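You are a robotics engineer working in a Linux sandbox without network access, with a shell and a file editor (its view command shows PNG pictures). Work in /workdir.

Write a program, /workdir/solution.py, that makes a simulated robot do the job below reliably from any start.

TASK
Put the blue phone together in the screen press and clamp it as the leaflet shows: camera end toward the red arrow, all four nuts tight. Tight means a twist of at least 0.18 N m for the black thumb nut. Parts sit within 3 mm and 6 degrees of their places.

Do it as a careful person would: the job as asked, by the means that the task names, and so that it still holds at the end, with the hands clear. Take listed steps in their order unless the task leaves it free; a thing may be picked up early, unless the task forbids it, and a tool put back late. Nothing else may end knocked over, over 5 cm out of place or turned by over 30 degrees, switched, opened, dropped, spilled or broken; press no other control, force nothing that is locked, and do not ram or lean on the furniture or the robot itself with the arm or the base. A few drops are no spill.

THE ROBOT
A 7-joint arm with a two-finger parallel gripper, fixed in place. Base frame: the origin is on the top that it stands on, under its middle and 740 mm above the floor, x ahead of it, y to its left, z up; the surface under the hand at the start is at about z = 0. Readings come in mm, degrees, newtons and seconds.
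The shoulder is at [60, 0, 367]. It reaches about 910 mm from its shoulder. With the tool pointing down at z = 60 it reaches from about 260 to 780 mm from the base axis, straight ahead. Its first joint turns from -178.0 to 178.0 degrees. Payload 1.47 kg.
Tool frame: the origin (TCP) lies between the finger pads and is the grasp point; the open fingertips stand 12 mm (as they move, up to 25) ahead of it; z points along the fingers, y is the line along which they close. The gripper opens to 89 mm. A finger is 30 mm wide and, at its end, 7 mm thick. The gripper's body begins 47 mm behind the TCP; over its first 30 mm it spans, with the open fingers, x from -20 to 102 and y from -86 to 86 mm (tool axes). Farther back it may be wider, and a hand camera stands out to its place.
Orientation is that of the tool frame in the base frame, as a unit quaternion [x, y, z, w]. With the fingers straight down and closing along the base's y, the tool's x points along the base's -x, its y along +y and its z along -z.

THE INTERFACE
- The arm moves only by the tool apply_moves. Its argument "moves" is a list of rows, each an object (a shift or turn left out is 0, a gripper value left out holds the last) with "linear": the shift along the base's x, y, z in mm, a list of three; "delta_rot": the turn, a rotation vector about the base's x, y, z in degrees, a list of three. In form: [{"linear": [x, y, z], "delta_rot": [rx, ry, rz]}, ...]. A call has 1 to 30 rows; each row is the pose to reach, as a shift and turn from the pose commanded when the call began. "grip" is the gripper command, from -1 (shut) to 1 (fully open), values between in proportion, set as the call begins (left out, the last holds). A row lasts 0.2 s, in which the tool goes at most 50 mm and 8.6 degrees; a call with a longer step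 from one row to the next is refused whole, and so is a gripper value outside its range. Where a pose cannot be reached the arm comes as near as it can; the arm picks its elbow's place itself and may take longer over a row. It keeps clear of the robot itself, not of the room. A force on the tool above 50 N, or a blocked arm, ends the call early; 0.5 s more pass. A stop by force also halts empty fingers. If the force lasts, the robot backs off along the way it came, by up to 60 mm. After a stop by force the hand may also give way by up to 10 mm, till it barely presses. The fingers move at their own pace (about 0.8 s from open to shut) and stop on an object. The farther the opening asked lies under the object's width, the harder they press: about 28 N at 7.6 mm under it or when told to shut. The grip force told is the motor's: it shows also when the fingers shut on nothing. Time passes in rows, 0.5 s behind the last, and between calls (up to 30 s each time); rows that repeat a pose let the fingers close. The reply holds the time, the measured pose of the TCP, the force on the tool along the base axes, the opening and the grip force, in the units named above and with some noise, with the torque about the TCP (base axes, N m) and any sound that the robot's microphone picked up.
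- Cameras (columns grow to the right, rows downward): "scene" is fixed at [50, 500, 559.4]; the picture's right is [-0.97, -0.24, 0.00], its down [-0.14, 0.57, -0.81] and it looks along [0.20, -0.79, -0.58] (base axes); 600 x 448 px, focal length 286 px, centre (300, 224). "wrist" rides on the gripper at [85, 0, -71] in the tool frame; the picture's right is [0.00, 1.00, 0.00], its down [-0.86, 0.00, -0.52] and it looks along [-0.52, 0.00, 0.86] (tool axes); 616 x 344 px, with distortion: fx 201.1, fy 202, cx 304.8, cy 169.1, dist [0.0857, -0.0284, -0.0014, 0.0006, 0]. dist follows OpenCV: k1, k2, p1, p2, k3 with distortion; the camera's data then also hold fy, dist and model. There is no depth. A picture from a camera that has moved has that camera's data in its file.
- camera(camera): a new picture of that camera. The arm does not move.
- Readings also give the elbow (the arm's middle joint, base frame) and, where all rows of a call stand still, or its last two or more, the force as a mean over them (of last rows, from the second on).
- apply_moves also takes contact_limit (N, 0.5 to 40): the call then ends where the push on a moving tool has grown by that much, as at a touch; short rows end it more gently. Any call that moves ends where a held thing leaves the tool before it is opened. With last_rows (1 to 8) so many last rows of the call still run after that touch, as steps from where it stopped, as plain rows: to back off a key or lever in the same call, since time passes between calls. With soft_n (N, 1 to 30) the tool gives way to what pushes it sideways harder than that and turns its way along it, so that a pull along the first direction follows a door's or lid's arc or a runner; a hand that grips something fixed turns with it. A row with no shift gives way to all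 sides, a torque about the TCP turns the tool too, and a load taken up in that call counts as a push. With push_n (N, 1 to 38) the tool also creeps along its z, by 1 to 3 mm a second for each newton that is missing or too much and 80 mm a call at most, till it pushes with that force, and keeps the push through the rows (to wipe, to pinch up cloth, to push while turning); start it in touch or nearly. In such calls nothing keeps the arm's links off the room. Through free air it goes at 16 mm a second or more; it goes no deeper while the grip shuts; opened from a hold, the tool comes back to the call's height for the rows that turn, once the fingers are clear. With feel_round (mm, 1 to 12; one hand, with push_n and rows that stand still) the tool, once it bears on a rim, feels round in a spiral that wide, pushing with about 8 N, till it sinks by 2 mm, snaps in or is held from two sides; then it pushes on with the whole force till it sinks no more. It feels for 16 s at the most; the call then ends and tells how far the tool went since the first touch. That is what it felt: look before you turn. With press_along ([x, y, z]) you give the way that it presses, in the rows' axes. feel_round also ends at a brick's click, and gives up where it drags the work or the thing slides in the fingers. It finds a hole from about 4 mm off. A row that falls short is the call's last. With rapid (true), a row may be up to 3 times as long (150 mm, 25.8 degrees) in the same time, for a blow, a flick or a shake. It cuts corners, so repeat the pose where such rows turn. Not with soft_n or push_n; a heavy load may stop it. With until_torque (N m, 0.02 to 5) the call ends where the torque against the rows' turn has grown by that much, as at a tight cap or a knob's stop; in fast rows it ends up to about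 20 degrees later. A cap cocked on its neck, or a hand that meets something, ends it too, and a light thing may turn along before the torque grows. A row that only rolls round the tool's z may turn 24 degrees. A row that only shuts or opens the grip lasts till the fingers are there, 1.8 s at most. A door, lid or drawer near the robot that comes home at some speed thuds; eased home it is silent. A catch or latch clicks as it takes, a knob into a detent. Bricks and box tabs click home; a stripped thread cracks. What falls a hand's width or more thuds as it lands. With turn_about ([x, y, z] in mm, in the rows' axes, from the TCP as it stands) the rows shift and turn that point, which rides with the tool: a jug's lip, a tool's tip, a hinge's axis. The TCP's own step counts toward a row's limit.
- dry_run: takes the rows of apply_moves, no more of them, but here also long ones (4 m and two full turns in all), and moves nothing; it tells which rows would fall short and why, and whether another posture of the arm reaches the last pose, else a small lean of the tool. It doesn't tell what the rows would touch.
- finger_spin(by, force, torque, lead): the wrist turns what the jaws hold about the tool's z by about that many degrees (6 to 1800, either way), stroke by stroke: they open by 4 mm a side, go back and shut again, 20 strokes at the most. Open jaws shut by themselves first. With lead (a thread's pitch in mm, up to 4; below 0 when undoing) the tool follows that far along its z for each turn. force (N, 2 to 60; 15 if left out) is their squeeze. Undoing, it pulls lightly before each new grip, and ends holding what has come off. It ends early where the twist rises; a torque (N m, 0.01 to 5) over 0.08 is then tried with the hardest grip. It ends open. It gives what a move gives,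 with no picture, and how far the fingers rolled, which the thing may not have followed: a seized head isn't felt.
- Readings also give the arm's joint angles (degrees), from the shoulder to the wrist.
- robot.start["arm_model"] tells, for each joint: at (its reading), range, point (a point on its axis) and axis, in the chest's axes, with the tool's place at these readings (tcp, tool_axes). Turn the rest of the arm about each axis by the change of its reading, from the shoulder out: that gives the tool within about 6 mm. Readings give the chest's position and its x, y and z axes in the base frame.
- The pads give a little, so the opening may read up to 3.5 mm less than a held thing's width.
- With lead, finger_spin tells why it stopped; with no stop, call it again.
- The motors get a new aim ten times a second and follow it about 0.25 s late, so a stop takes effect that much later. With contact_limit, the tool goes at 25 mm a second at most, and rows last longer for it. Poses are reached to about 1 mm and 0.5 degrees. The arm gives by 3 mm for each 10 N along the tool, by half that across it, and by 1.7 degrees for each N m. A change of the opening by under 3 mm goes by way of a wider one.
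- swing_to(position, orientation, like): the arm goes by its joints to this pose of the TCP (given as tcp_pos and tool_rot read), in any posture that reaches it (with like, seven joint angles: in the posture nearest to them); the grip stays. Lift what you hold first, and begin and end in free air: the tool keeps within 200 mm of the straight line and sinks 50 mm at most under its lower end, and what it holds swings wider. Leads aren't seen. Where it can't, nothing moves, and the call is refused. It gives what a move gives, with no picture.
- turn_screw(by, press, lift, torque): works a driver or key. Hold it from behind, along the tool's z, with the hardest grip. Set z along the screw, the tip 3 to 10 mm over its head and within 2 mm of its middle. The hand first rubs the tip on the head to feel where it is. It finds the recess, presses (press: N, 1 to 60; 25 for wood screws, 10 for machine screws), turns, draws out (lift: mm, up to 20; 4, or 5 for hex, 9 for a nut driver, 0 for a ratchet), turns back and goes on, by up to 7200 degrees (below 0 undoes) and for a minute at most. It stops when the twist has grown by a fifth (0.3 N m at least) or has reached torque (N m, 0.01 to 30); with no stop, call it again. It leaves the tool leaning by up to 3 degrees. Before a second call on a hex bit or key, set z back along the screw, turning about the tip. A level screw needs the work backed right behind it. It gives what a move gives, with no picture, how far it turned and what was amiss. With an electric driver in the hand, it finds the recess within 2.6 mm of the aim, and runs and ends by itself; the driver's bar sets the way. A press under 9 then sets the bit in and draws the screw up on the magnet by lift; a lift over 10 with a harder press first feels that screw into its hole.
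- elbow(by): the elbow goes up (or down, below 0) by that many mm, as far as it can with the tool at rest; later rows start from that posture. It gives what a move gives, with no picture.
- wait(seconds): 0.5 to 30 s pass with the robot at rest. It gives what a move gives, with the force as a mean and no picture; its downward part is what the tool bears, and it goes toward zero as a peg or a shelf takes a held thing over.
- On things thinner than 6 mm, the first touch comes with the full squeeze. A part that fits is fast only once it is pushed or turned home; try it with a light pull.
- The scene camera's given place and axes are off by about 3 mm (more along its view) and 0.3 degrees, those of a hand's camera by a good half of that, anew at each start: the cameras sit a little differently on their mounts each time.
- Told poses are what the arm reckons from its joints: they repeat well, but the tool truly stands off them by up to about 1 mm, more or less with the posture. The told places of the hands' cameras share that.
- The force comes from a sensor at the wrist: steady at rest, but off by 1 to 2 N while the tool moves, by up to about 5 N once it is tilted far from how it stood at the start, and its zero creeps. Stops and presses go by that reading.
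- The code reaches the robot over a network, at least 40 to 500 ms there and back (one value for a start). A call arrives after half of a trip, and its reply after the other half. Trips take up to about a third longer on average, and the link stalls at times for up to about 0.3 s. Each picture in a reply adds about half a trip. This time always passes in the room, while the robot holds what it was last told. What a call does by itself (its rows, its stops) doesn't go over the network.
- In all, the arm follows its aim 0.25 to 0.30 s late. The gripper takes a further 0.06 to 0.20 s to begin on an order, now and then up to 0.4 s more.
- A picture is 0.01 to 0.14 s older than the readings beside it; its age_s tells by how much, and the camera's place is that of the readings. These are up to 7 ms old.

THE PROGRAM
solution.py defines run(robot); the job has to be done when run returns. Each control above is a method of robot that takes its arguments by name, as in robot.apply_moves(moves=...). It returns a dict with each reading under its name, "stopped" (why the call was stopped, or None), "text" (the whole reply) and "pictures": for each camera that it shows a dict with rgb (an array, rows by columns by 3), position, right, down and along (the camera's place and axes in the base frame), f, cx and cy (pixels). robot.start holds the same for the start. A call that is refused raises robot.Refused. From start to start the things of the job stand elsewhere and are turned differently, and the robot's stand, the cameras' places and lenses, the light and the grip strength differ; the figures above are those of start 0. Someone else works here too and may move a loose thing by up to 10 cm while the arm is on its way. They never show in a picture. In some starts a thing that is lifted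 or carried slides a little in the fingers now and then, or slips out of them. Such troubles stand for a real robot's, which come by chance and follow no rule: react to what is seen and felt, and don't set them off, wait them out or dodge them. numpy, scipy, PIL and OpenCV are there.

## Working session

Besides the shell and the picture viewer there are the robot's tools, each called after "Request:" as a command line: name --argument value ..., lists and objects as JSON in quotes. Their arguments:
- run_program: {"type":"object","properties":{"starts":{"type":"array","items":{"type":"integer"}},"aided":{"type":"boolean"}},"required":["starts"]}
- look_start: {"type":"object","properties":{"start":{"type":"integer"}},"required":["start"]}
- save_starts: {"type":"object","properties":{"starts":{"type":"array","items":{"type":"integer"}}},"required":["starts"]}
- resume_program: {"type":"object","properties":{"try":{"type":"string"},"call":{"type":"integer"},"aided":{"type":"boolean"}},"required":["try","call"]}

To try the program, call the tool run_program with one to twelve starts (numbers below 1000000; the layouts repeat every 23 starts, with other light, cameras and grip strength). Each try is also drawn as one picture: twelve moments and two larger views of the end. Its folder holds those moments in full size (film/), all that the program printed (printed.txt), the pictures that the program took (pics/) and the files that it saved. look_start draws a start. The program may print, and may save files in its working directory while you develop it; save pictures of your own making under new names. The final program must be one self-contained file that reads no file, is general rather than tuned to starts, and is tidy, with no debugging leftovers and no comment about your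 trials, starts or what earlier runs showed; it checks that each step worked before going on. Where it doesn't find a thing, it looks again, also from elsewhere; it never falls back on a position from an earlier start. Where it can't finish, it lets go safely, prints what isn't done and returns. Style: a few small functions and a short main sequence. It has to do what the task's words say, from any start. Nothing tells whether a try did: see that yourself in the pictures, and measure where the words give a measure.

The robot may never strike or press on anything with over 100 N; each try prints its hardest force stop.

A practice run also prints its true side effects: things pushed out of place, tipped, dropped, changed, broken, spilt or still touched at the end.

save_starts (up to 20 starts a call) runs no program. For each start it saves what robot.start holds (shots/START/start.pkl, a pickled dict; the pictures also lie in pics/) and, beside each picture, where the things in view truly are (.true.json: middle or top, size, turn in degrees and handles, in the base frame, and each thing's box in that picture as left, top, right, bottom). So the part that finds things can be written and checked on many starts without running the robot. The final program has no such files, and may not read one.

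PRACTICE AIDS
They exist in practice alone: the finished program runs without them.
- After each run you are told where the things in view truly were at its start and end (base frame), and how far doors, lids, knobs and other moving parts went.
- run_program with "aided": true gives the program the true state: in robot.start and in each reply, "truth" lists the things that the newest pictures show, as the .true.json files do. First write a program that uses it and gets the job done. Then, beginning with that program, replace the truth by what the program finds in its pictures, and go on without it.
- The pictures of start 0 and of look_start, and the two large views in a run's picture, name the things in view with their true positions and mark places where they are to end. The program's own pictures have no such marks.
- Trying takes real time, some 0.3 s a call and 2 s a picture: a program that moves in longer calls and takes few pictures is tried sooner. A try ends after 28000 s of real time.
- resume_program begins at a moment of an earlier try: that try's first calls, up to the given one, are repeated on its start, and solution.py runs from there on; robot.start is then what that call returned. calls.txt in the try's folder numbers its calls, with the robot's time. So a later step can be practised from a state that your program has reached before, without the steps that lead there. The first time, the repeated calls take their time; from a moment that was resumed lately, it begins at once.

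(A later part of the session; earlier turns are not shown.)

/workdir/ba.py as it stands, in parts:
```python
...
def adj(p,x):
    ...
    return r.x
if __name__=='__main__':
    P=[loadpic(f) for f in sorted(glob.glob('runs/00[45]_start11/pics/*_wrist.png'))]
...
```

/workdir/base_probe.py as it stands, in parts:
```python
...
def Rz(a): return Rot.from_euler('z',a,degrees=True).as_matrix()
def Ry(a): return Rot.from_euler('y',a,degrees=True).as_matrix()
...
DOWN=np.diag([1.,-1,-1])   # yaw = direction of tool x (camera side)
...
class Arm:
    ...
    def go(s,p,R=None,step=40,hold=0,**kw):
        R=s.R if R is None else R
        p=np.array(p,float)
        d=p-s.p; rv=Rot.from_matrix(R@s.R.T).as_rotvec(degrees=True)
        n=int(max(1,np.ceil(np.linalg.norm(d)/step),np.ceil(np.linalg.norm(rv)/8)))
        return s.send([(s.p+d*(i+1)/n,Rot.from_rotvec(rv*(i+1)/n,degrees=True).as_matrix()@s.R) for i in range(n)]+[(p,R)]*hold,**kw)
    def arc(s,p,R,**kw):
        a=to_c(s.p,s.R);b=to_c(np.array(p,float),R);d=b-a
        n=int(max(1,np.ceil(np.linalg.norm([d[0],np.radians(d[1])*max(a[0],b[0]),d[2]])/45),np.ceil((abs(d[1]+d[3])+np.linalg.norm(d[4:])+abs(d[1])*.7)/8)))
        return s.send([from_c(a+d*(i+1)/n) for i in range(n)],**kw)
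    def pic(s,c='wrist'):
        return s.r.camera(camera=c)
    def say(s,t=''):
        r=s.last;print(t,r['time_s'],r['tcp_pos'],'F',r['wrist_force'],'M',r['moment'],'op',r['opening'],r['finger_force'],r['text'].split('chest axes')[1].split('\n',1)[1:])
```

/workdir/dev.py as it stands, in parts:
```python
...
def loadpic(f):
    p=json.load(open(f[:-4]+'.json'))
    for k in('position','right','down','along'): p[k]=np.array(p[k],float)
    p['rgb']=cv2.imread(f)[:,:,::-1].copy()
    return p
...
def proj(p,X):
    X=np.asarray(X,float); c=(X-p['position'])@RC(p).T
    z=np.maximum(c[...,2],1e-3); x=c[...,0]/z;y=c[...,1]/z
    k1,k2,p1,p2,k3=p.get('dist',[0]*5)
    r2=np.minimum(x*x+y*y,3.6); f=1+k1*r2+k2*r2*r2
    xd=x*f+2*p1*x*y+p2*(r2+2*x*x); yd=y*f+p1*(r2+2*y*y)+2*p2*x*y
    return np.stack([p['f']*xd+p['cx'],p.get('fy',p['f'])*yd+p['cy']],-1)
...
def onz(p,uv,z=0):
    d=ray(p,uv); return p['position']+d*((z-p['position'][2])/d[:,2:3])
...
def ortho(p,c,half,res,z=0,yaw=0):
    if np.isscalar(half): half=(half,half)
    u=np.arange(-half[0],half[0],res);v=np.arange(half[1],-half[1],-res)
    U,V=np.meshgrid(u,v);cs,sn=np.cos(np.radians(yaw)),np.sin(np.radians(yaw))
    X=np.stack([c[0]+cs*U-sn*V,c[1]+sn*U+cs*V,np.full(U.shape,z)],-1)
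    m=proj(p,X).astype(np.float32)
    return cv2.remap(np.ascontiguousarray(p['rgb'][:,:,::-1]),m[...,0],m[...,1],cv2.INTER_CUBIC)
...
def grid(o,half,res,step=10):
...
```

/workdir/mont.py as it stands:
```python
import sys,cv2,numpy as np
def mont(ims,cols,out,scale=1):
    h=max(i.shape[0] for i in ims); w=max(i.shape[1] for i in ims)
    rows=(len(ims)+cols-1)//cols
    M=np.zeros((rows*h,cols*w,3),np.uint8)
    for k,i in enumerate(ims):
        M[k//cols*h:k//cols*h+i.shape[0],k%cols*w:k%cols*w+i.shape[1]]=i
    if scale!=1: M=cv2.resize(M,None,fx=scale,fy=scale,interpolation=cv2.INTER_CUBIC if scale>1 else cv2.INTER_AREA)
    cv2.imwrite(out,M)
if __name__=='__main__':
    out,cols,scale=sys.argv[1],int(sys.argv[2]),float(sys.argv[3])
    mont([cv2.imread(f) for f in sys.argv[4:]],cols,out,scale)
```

View /workdir/tmp/a.png

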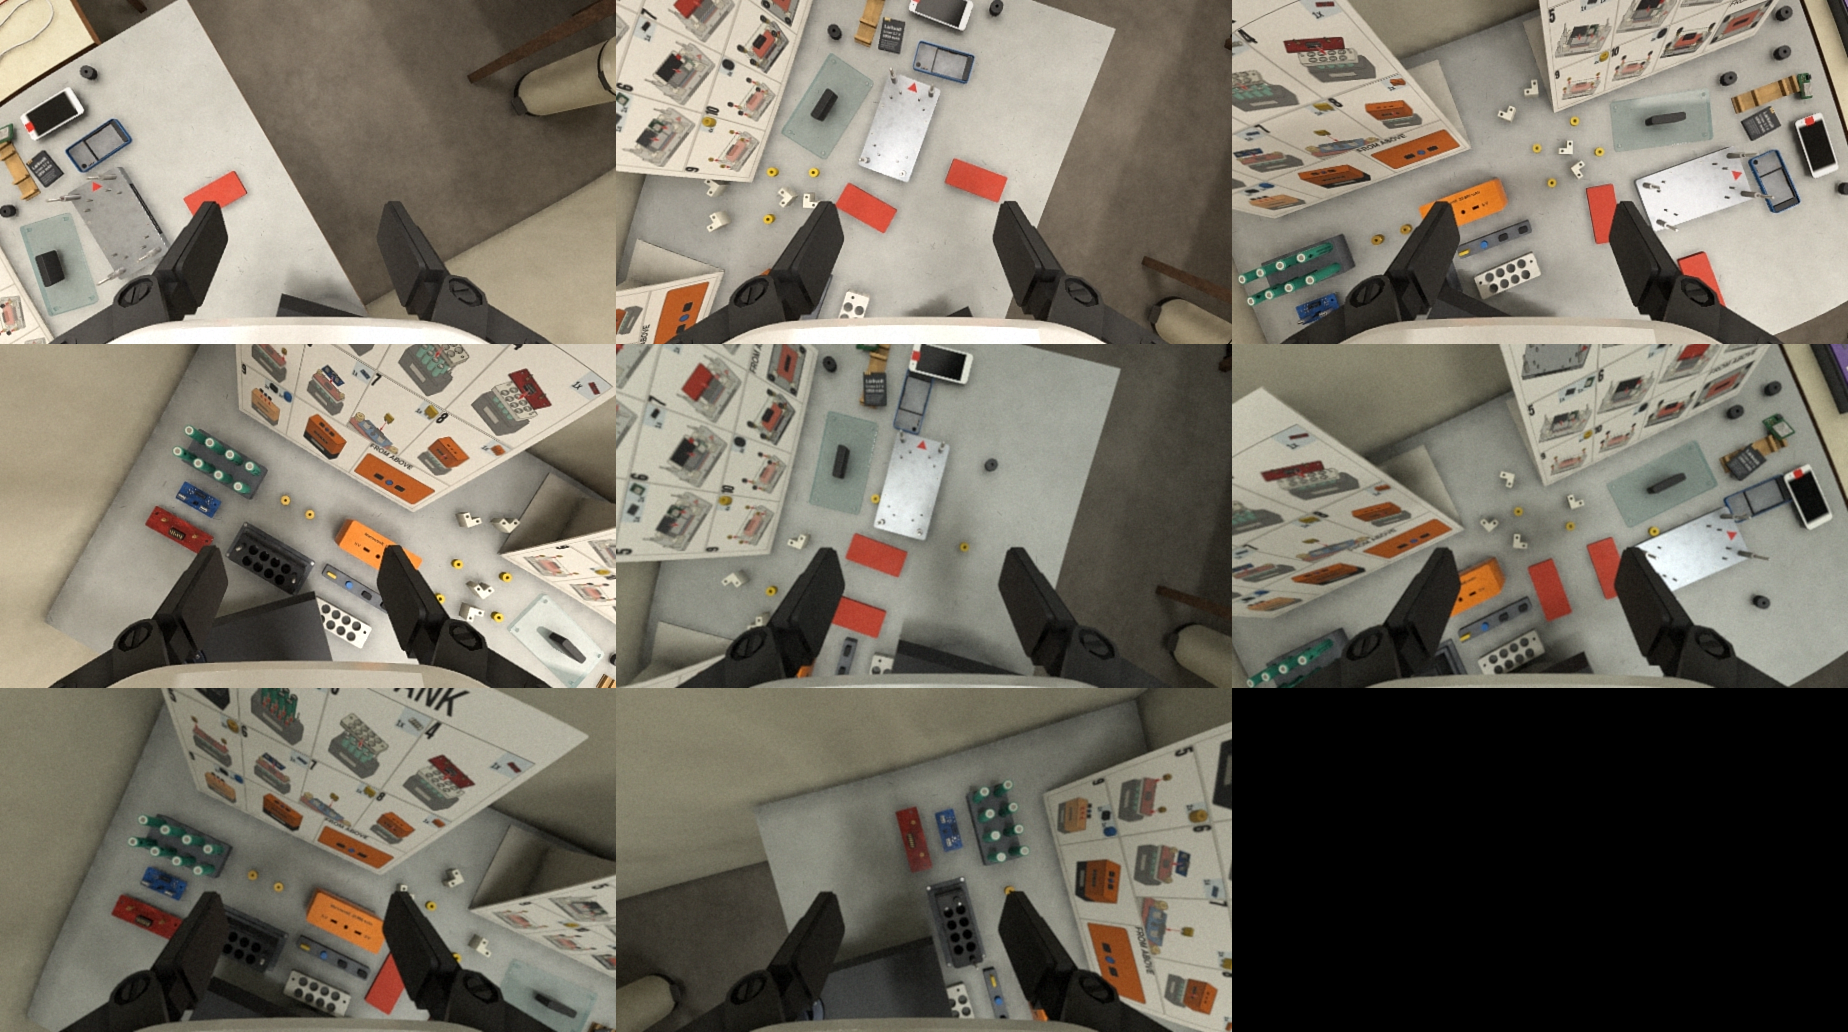

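```bash
cd /workdir
cat > t1.py <<'E'
from dev import *
def redmask(rgb):
    r,g,b=cv2.GaussianBlur(rgb.astype(np.float32),(0,0),.6).transpose(2,0,1)
    return (r>1.55*g+8)&(r>1.55*b+8)&(g<b*1.45+8)
def samp(img,uv):
    m=uv.astype(np.float32).reshape(uv.shape[0],-1,2)
    return cv2.remap(img,m,None,cv2.INTER_LINEAR,borderMode=cv2.BORDER_REPLICATE).reshape(uv.shape[:-1]+img.shape[2:])
def find(p):
    n,lab,st,cen=cv2.connectedComponentsWithStats(redmask(p['rgb']).astype(np.uint8))
    L=np.log(p['rgb'].astype(np.float32)+10);out=[]
    for k in range(1,n):
        q=onz(p,cen[k]+[[0,0],[1,0],[0,1]],12);a=abs(np.cross(q[1]-q[0],q[2]-q[0])[2])*st[k,4]
        if not 60<a<330 or np.hypot(*q[0,:2])>900: continue
        yaws=np.arange(0,360,1.5);Rm=Rot.from_euler('z',yaws,degrees=True).as_matrix()
        def S(x,y):
            x,y=np.broadcast_arrays(x,y)
            return samp(L,proj(p,q[0]+np.einsum('nij,kj->nki',Rm,np.c_[x.ravel()-85.5,y.ravel(),0*x.ravel()])))
        t=np.linspace(-1,1,25);e=[]
        for s in(1,-1):
            e.append(np.linalg.norm(S(t*90,s*52.5)-S(t*90,s*58.5),axis=2));e.append(np.linalg.norm(S(s*98,t*45)-S(s*104,t*45),axis=2))
        e=np.minimum(np.array(e),.25).mean((0,2))/.25
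        I=S(np.linspace(-90,65,20)[:,None],np.linspace(-48,48,10));c=I-I.mean(2,keepdims=True)
        cs=np.linalg.norm(c-np.median(c,1)[:,None],axis=2).mean(1)
        ro=abs(np.diff(I.mean(2).reshape(-1,20,10),axis=1)).mean((1,2))
        sc=e-8*cs-3*ro;b=sc.argmax()
        out.append((sc[b],*(q[0]-Rm[b][:,0]*85.5)[:2],yaws[b],e[b],cs[b],ro[b],a))
    return sorted(out)[::-1]
if __name__=='__main__':
  ims=[];PR={}
  for s in range(23):
    p=loadpic(f'shots/{s}/pics/000_scene.png');w=loadpic(f'shots/{s}/pics/000_wrist.png')
    f=find(p);g=find(w);b=max(f+g);PR[s]=b[1:4]
    print(s,np.array(b),np.array([x[0] for x in f[:2]]),np.array([x[0] for x in g[:2]]))
    R=Rot.from_euler('z',b[3],degrees=True).as_matrix()[:2,:2]
    o=ortho(p,np.array(b[1:3])+R@[-80,50],(560,400),2.5,yaw=b[3])
    o=grid(o,(560,400),2.5,200)
    cv2.putText(o,str(s),(5,45),0,1,(0,255,255),2)
    q=R.T@(np.array([60,0])-b[1:3])-[-80,50]
    for r in (200,720): cv2.circle(o,(int((q[0]+560)/2.5),int((400-q[1])/2.5)),int(r/2.5),(255,0,0),1)
    ims.append(o)
  mont(ims,4,'tmp/a.png');pickle.dump(PR,open('press.pkl','wb'))
E
python3 t1.py
```

```text
0 [   0.63  487.71 -153.71  315.      0.79    0.01    0.03  108.11] [ 0.06 -0.01] [ 0.63 -0.12]
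1 [   0.8   185.98 -403.86  270.      0.95    0.01    0.03  137.92] [ 0.8  -0.02] [ 0.56 -0.1 ]
2 [   0.56  191.56 -403.51  270.      0.76    0.01    0.04  130.82] [ 0.56 -0.06] [ 0.51 -0.1 ]
3 [  0.43 244.08 136.85 270.     0.67   0.01   0.05 147.04] [ 0.43 -0.07] [0.18]
4 [  0.74 418.93 -77.98 315.     0.99   0.01   0.06 188.34] [0.74 0.19] [ 0.58 -0.01]
5 [   0.71  488.44 -150.17  315.      0.87    0.01    0.04  145.95] [0.71 0.07] [0.68 0.22]
6 [   0.62  488.95 -153.27  315.      0.79    0.01    0.04  171.74] [ 0.57 -0.04] [ 0.62 -0.2 ]
7 [  0.69 422.19 -82.57 315.     0.89   0.01   0.05 181.09] [ 0.69 -0.07] [ 0.45 -0.1 ]
8 [  0.74 419.57 -82.19 315.     0.89   0.01   0.03 144.27] [0.42 0.15] [ 0.74 -0.12]
9 [   0.68  188.18 -399.99  270.      0.89    0.01    0.03  117.77] [0.68 0.07] [0.57 0.  ]
10 [  0.68 419.28 -82.4  315.     0.8    0.01   0.03 147.83] [ 0.06 -0.03] [0.68 0.18]
11 [   0.65  239.49 -351.33  270.      0.82    0.01    0.03   82.96] [0.65 0.23] [0.61 0.2 ]
12 [   0.64  451.14 -118.61  315.      0.82    0.01    0.04  155.06] [0.19 0.18] [0.64 0.19]
13 [   0.72  420.93 -152.96  315.      0.87    0.01    0.03  118.78] [0.67 0.16] [ 0.72 -0.06]
14 [  0.79 420.22 -82.7  315.     0.9    0.01   0.01 103.56] [ 0.73 -0.07] [0.79 0.15]
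15 [  0.73 455.44 240.69   0.     0.94   0.01   0.05 140.33] [0.67 0.29] [0.73 0.16]
16 [   0.69  489.08 -154.56  315.      0.88    0.01    0.03  131.83] [0.15 0.06] [0.69 0.19]
17 [   0.79  184.34 -403.96  270.      0.96    0.01    0.04   77.82] [0.79 0.25] [0.44 0.05]
18 [   0.67  456.19 -116.35  315.      0.91    0.01    0.05  129.15] [0.55 0.08] [0.67 0.13]
19 [   0.59  386.51 -113.85  315.      0.77    0.01    0.04  139.07] [ 0.59 -0.16] [0.31 0.08]
20 [   0.6   190.48 -354.39  270.      0.78    0.01    0.04  140.89] [0.6  0.12] [0.53 0.22]
21 [   0.81  453.2  -117.6   315.      0.98    0.01    0.03  125.8 ] [0.8  0.11] [0.81 0.14]
22 [   0.79  489.06 -151.89  315.      0.96    0.01    0.03  104.37] [ 0.11 -0.09] [0.79 0.1 ]
```

View /workdir/tmp/a.png

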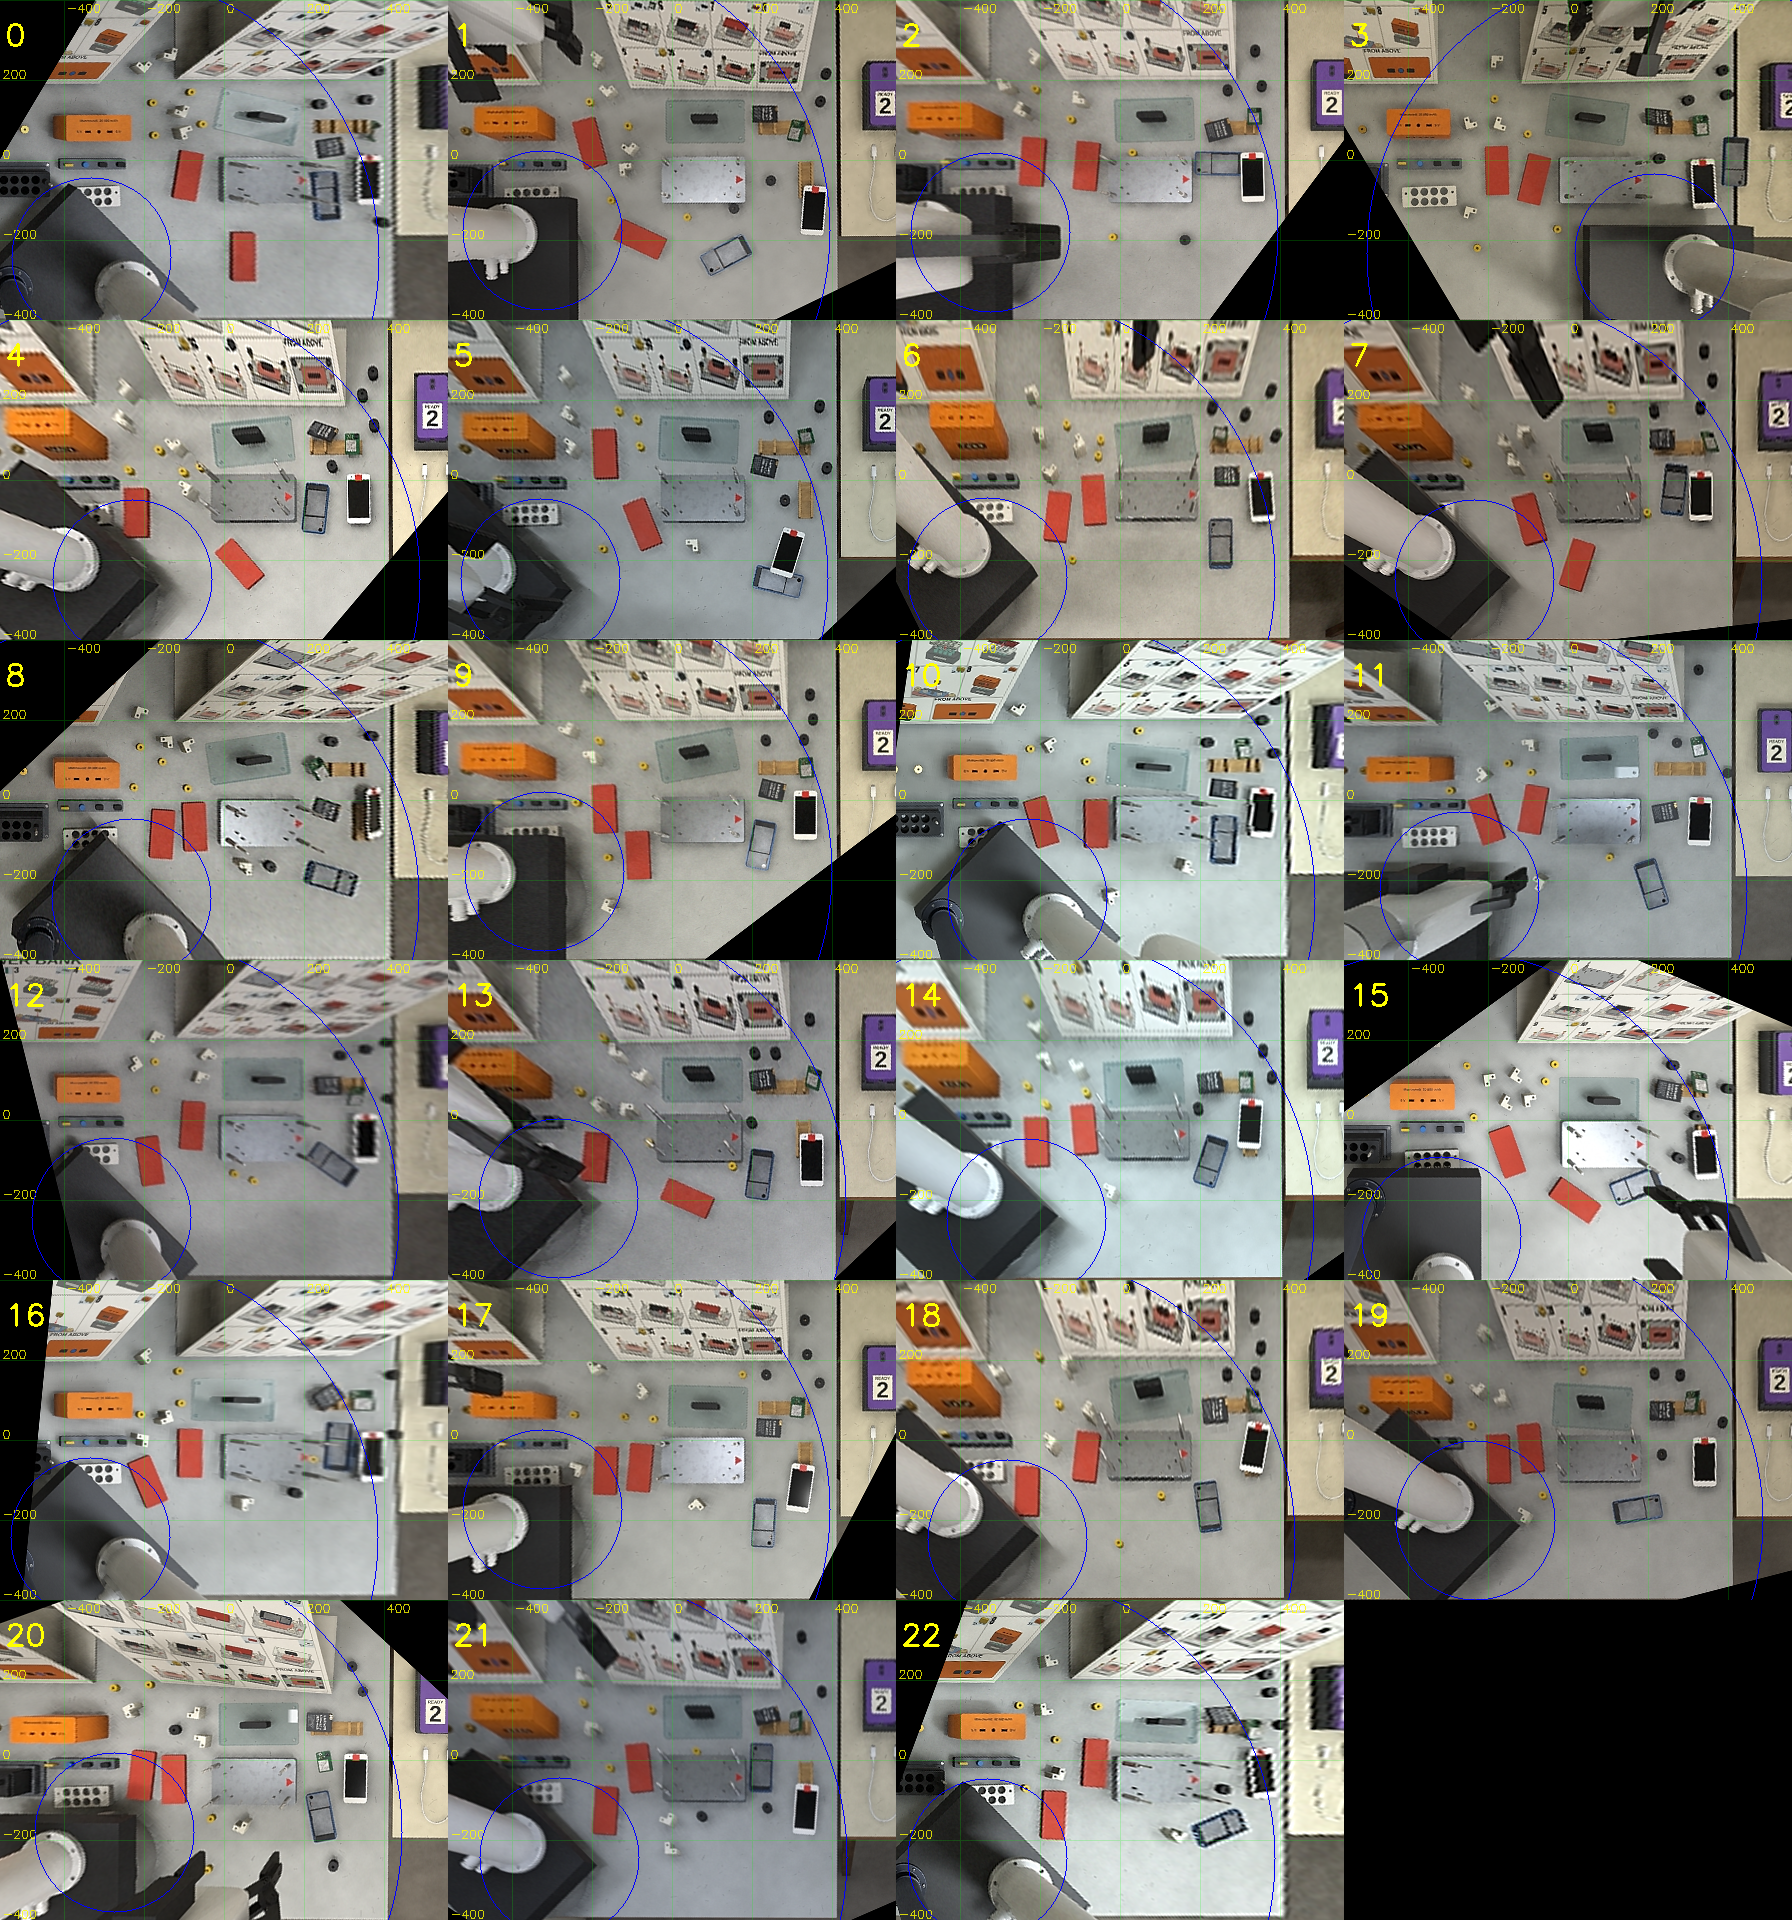

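```bash
cd /workdir; cat base_probe.py > solution.py; cat >> solution.py <<'E'
def run(robot):
    a=Arm(robot)
    for yaw in (-135,-45,45):
        a.arc([260,-440,470],Rz(-45)@Ry(-20)@Rz(yaw+45)@DOWN); a.pic('scene'); print(a.last['joint angles'])
    a.arc([60,-330,150],Rz(-90)@DOWN)
    a.go([60,-330,35])
    for op in (88,75,60,45,30,18,8,0):
        a.go([60,-330,32],grip=op/44.5-1,hold=4);a.say('op');a.pic()
        a.go([60,-330,0],step=1.2,contact_limit=2)
        a.last=robot.wait(seconds=.5);a.say('touch')
        a.go([60,-330,32])
    a.go([60,-330,130],grip=1)
    for c,yaws,z in (([82,-484,0],(-72,-162),40),([240,-606,0],(-92,-2),45),([261,-518,0],(-170,),75),([426,-602,0],(-30,-120),40),([356,-68,0],(0,90),50),([149,-380,0],(0,),40),([397,-354,0],(0,),70),([370,-570,0],(0,-150),40)):
      for yaw in yaws:
        R=Rz(yaw)@DOWN
        p=np.array(c)+Rz(yaw)@[-60,0,z]
        a.arc([p[0],p[1],130],R);a.go(p,R);a.pic();a.go(p+Rz(yaw)@[35,0,0],R);a.pic();a.go([a.p[0],a.p[1],130],R)
    a.arc([190,-354,130],Rz(-180)@DOWN);a.go([150,-354,45],Rz(-180)@Ry(15)@DOWN);a.pic()
E
```

```text
(no output)
```

Request:
run_program --starts '[11]' --aided true

```text
start 11: the program ran to its end; ended at 179 s after 130 calls; force stops 0; side effects: none; picture: runs/007_start11/film.png
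truly, at the start (base frame, mm): cream corner block middle [356.0, -68.0, 11.0], turned -139.0 degrees; cream corner block middle [428.0, -185.0, 11.0], turned -86.0 degrees; cream corner block middle [528.0, -96.0, 11.0], turned 120.0 degrees; cream corner block middle [91.0, -209.0, 11.0], turned -121.0 degrees; red press pad middle [268.0, -189.0, 4.0], turned -10.0 degrees; red press pad middle [243.0, -72.0, 4.0], turned 19.0 degrees; blue phone body middle [82.0, -484.0, 4.0], turned -162.0 degrees; small main board middle [426.0, -602.0, 3.0], turned -78.0 degrees; slim black battery middle [261.0, -518.0, 2.0], turned -79.0 degrees; white touch screen middle [240.0, -606.0, 10.0], turned -2.0 degrees; clear press plate middle [397.0, -354.0, 16.0], turned -88.0 degrees; yellow buffer middle [149.0, -380.0, 5.0], turned 36.0 degrees; yellow buffer middle [315.0, 17.0, 5.0], turned 91.0 degrees; yellow buffer middle [383.0, -126.0, 5.0], turned -124.0 degrees; yellow buffer middle [361.0, -184.0, 5.0], turned 13.0 degrees; black thumb nut middle [458.0, -488.0, 7.0], turned -88.0 degrees
truly, at the end (base frame, mm): cream corner block middle [356.0, -68.0, 11.0], turned -139.0 degrees; cream corner block middle [428.0, -185.0, 11.0], turned -86.0 degrees; cream corner block middle [528.0, -96.0, 11.0], turned 120.0 degrees; cream corner block middle [91.0, -209.0, 11.0], turned -121.0 degrees; red press pad middle [268.0, -189.0, 4.0], turned -10.0 degrees; red press pad middle [243.0, -72.0, 4.0], turned 19.0 degrees; blue phone body middle [82.0, -484.0, 4.0], turned -162.0 degrees; small main board middle [426.0, -602.0, 3.0], turned -78.0 degrees; slim black battery middle [261.0, -518.0, 2.0], turned -79.0 degrees; white touch screen middle [240.0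, -606.0, 10.0], turned -2.0 degrees; clear press plate middle [397.0, -354.0, 16.0], turned -88.0 degrees; yellow buffer middle [149.0, -380.0, 5.0], turned 36.0 degrees; yellow buffer middle [315.0, 17.0, 5.0], turned 91.0 degrees; yellow buffer middle [383.0, -126.0, 5.0], turned -124.0 degrees; yellow buffer middle [361.0, -184.0, 5.0], turned 13.0 degrees; black thumb nut middle [458.0, -488.0, 7.0], turned -88.0 degrees
 op 74.9 0.0 []
STOP [60.0, -329.7, 16.9] [0.4, -0.1, 0.7] ["stopped in row 15: the force on the tool changed by as much as was asked; the commanded pose now lies on the row's line, as far along as the tool got"]
touch 31.6 [59.9, -329.7, 16.9] F [0.3, -0.3, 0.7] M [0.07, 0.02, -0.01] op 74.9 0.1 []
op 34.6 [59.8, -329.7, 32.3] F [0.4, -0.4, -0.1] M [0.07, 0.05, 0.0] op 60.0 0.0 []
STOP [59.7, -330.6, 21.0] [0.5, -0.5, 0.5] ["stopped in row 12: the force on the tool changed by as much as was asked; the commanded pose now lies on the row's line, as far along as the tool got"]
touch 39.0 [59.7, -330.6, 21.0] F [0.4, -0.3, 0.5] M [0.1, 0.05, -0.02] op 60.0 0.3 []
op 42.0 [60.3, -329.7, 31.8] F [0.1, -0.3, -0.1] M [0.05, 0.01, 0.0] op 44.8 0.0 []
STOP [60.1, -329.1, 23.3] [0.1, -0.3, 0.6] ["stopped in row 9: the force on the tool changed by as much as was asked; the commanded pose now lies on the row's line, as far along as the tool got"]
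touch 45.9 [60.1, -329.2, 23.3] F [0.1, -0.4, 0.4] M [0.07, 0.03, 0.0] op 44.8 0.1 []
op 48.7 [60.2, -330.1, 31.5] F [0.1, -0.4, 0.0] M [0.05, 0.01, -0.01] op 30.0 0.1 []
STOP [60.6, -329.9, 24.7] [0.3, -0.3, 0.6] ["stopped in row 8: the force on the tool changed by as much as was asked; the commanded pose now lies on the row's line, as far along as the tool got"]
touch 52.4 [60.5, -329.9, 24.7] F [0.3, -0.4, 0.4] M [0.06, 0.03, 0.01] op 30.0 0.1 []
op 55.3 [59.7, -330.2, 31.6] F [0.1, -0.4, 0.1] M [0.07, 0.01, 0.01] op 17.9 0.1 []
STOP [59.8, -330.2, 25.0] [-0.3, -0.3, 0.8] ["stopped in row 8: the force on the tool changed by as much as was asked; the commanded pose now lies on the row's line, as far along as the tool got"]
touch 59.0 [59.8, -330.1, 25.0] F [0.0, -0.5, 0.6] M [0.07, -0.03, 0.0] op 17.9 0.1 []
op 61.9 [59.5, -329.7, 31.8] F [0.0, -0.4, 0.1] M [0.08, 0.0, 0.0] op 8.0 0.1 []
STOP [59.5, -330.4, 24.9] [0.0, -0.2, 0.8] ["stopped in row 8: the force on the tool changed by as much as was asked; the commanded pose now lies on the row's line, as far along as the tool got"]
touch 65.7 [59.5, -330.4, 24.9] F [0.0, -0.2, 0.6] M [0.06, -0.03, 0.0] op 8.0 0.1 []
op 68.5 [60.2, -330.0, 31.3] F [0.0, -0.4, 0.2] M [0.06, 0.0, -0.01] op 0.0 22.6 []
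STOP [60.4, -329.3, 24.1] [0.3, -0.3, 0.3] ["stopped in row 9: the force on the tool changed by as much as was asked; the commanded pose now lies on the row's line, as far along as the tool got"]
touch 72.3 [60.3, -329.2, 24.1] F [0.4, -0.4, 0.2] M [0.06, 0.04, 0.0] op 0.0 22.6 []
```

```bash
cd /workdir; head -8 runs/007_start11/printed.txt | cut -c1-150; python3 - <<'E'
from ba import *
fs=sorted(glob.glob('runs/007_start11/pics/*_scene.png'))[1:]
mont([cv2.imread(f) for f in fs],3,'tmp/a.png')
fs=sorted(glob.glob('runs/007_start11/pics/*_wrist.png'))[1:]
print(len(fs))
mont([cv2.imread(fs[k]) for k in (2,4,7,10,18,20,24,26,28,32,34,36)],3,'tmp/b.png')
E
```

```text
[-59.3, -13.7, -8.5, 114.0, 6.5, 61.2, 65.0]
[-47.6, -14.5, -18.7, 114.1, 3.0, 61.1, -22.6]
[-37.8, -15.8, -26.9, 114.3, -0.5, 60.7, -110.1]
op 17.6 [59.6, -329.9, 32.1] F [0.3, -0.2, 0.2] M [0.04, 0.04, 0.0] op 88.9 0.0 []
STOP [60.2, -330.4, 12.1] [0.2, -0.3, 0.2] ["stopped in row 19: the force on the tool changed by as much as was asked; the commanded pose now lies on 
touch 23.4 [60.3, -330.4, 12.1] F [0.2, -0.4, 0.1] M [0.07, 0.04, 0.0] op 88.9 0.2 []
op 26.6 [60.7, -329.4, 31.7] F [0.2, -0.3, 0.1] M [0.04, 0.03, 0.0] op 74.9 0.0 []
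STOP [60.0, -329.7, 16.9] [0.4, -0.1, 0.7] ["stopped in row 15: the force on the tool changed by as much as was asked; the commanded pose now lies on 
35Traceback (most recent call last):
  File "<stdin>", line 6, in <module>
IndexError: list index out of range
```

View /workdir/tmp/a.png

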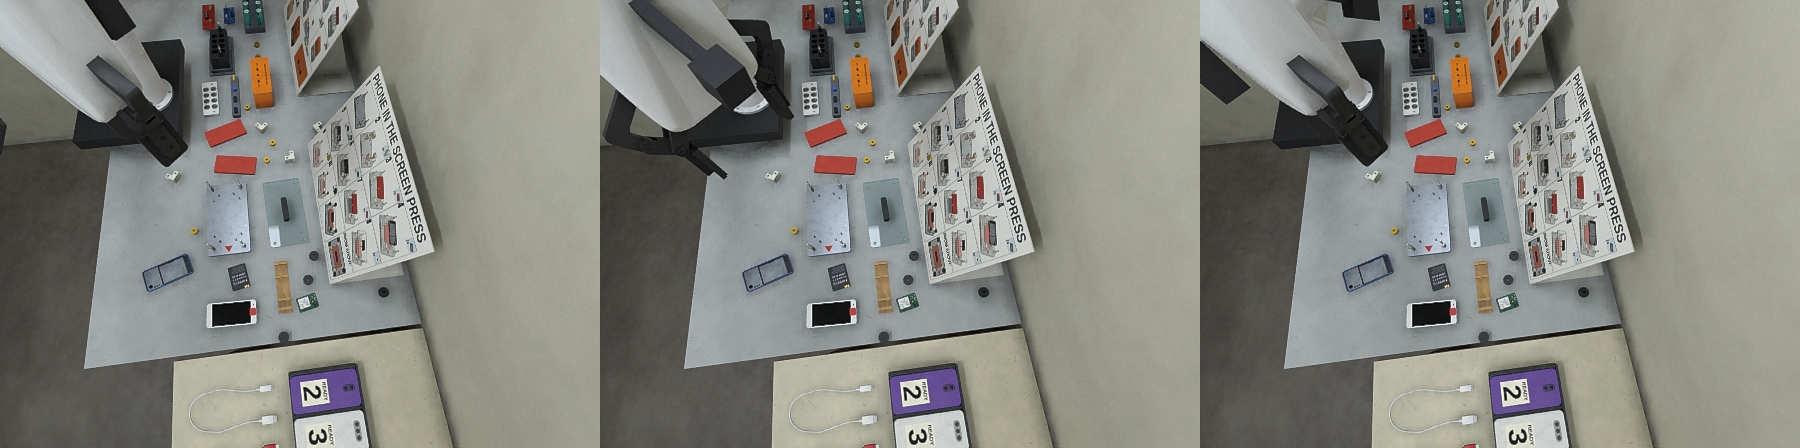

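View /workdir/tmp/b.png

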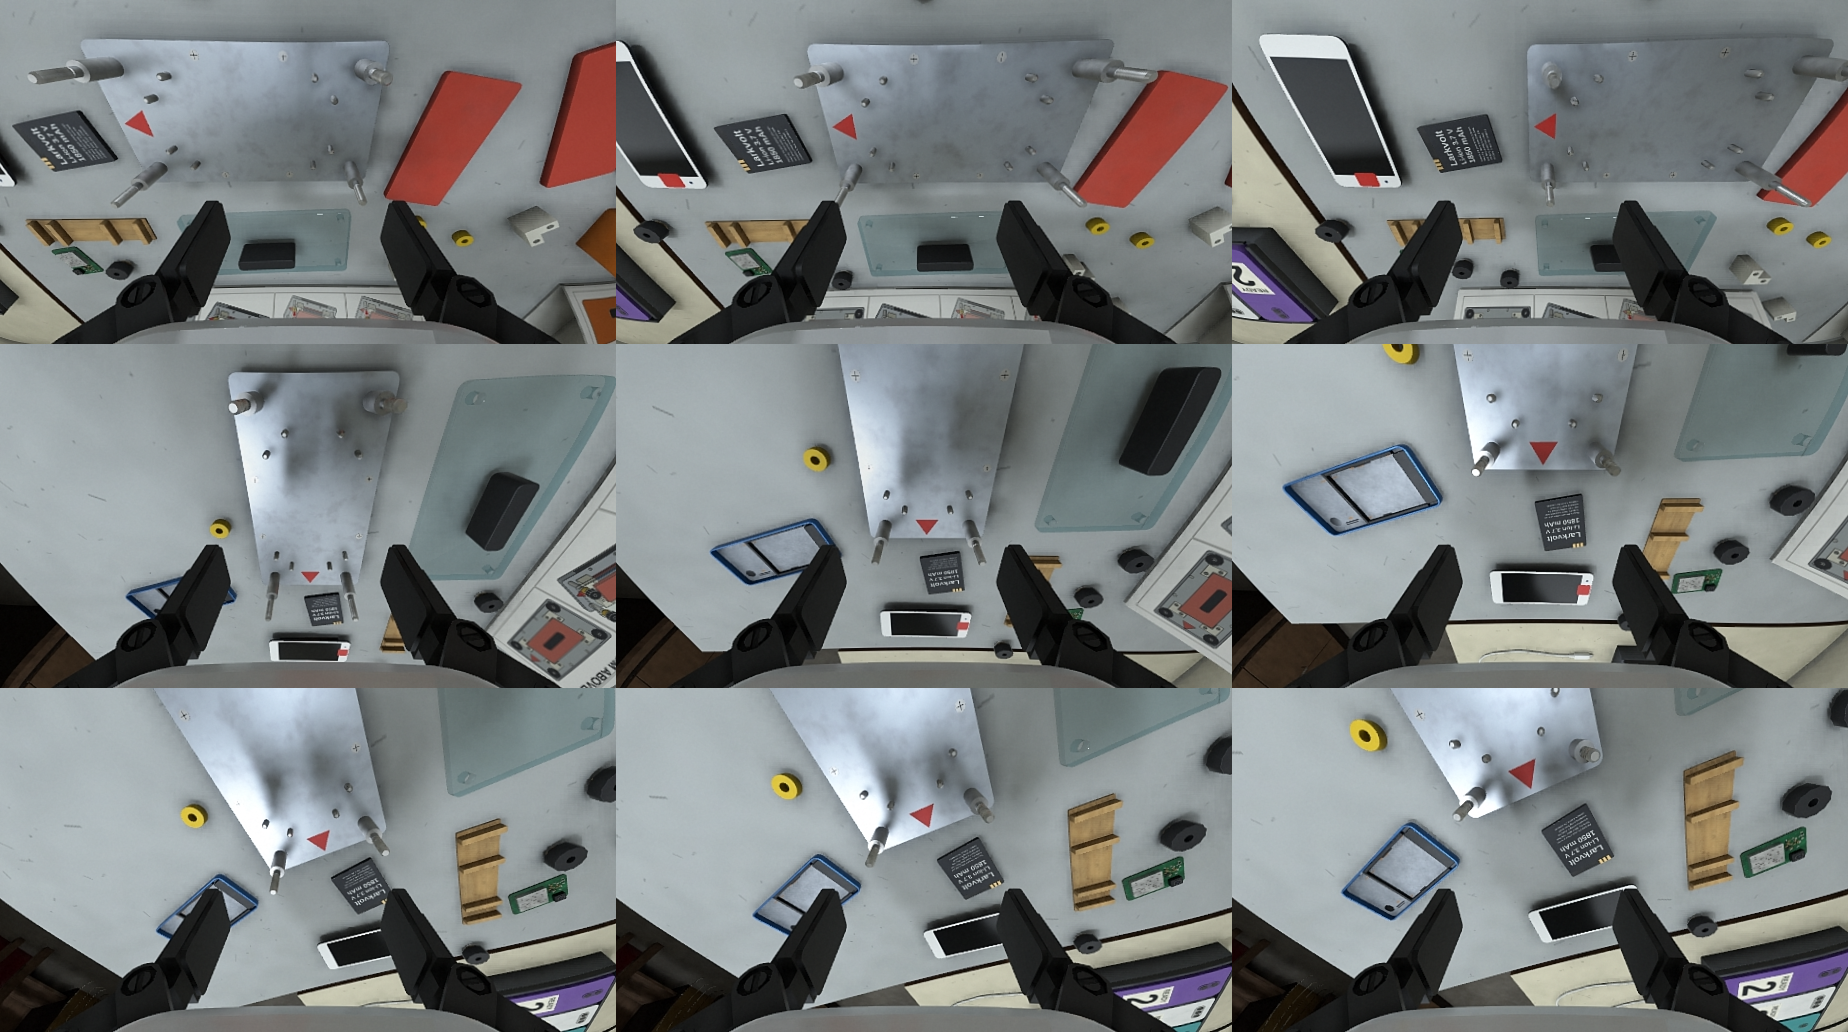

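```bash
cd /workdir; python3 - <<'E'
from ba import *
fs=sorted(glob.glob('runs/007_start11/pics/*_wrist.png'))[1:]
mont([cv2.imread(fs[k]) for k in (2,4,7,28,30,34)],3,'tmp/b.png')
x=np.array([-0.47,0.48,-1.25,0.09,0.07,0.14,0.15,-0.02,-0.95,-0.76,0.13,-0.07])
P=[adj(loadpic(f),x) for f in fs[8:]]
def G(k,c,h,z,yaw,res=.15): return grid(ortho(P[k],c,h,res,z=z,yaw=yaw),h,res)
H=(68,36)
mont([G(0,(82,-484),H,6,-162),G(3,(82,-484),H,6,-162),G(4,(240,-606),H,11.5,-2),G(23,(370,-570),H,9,-90),
 np.hstack([G(9,(261,-518),(34,36),5,-79),G(13,(426,-602),(34,36),2,-78)]),np.hstack([G(17,(356,-68),(22.6,24),22,-139,.1),G(19,(149,-380),(22.6,24),9,0,.1)])],2,'tmp/a.png')
E
```

```text
(no output)
```

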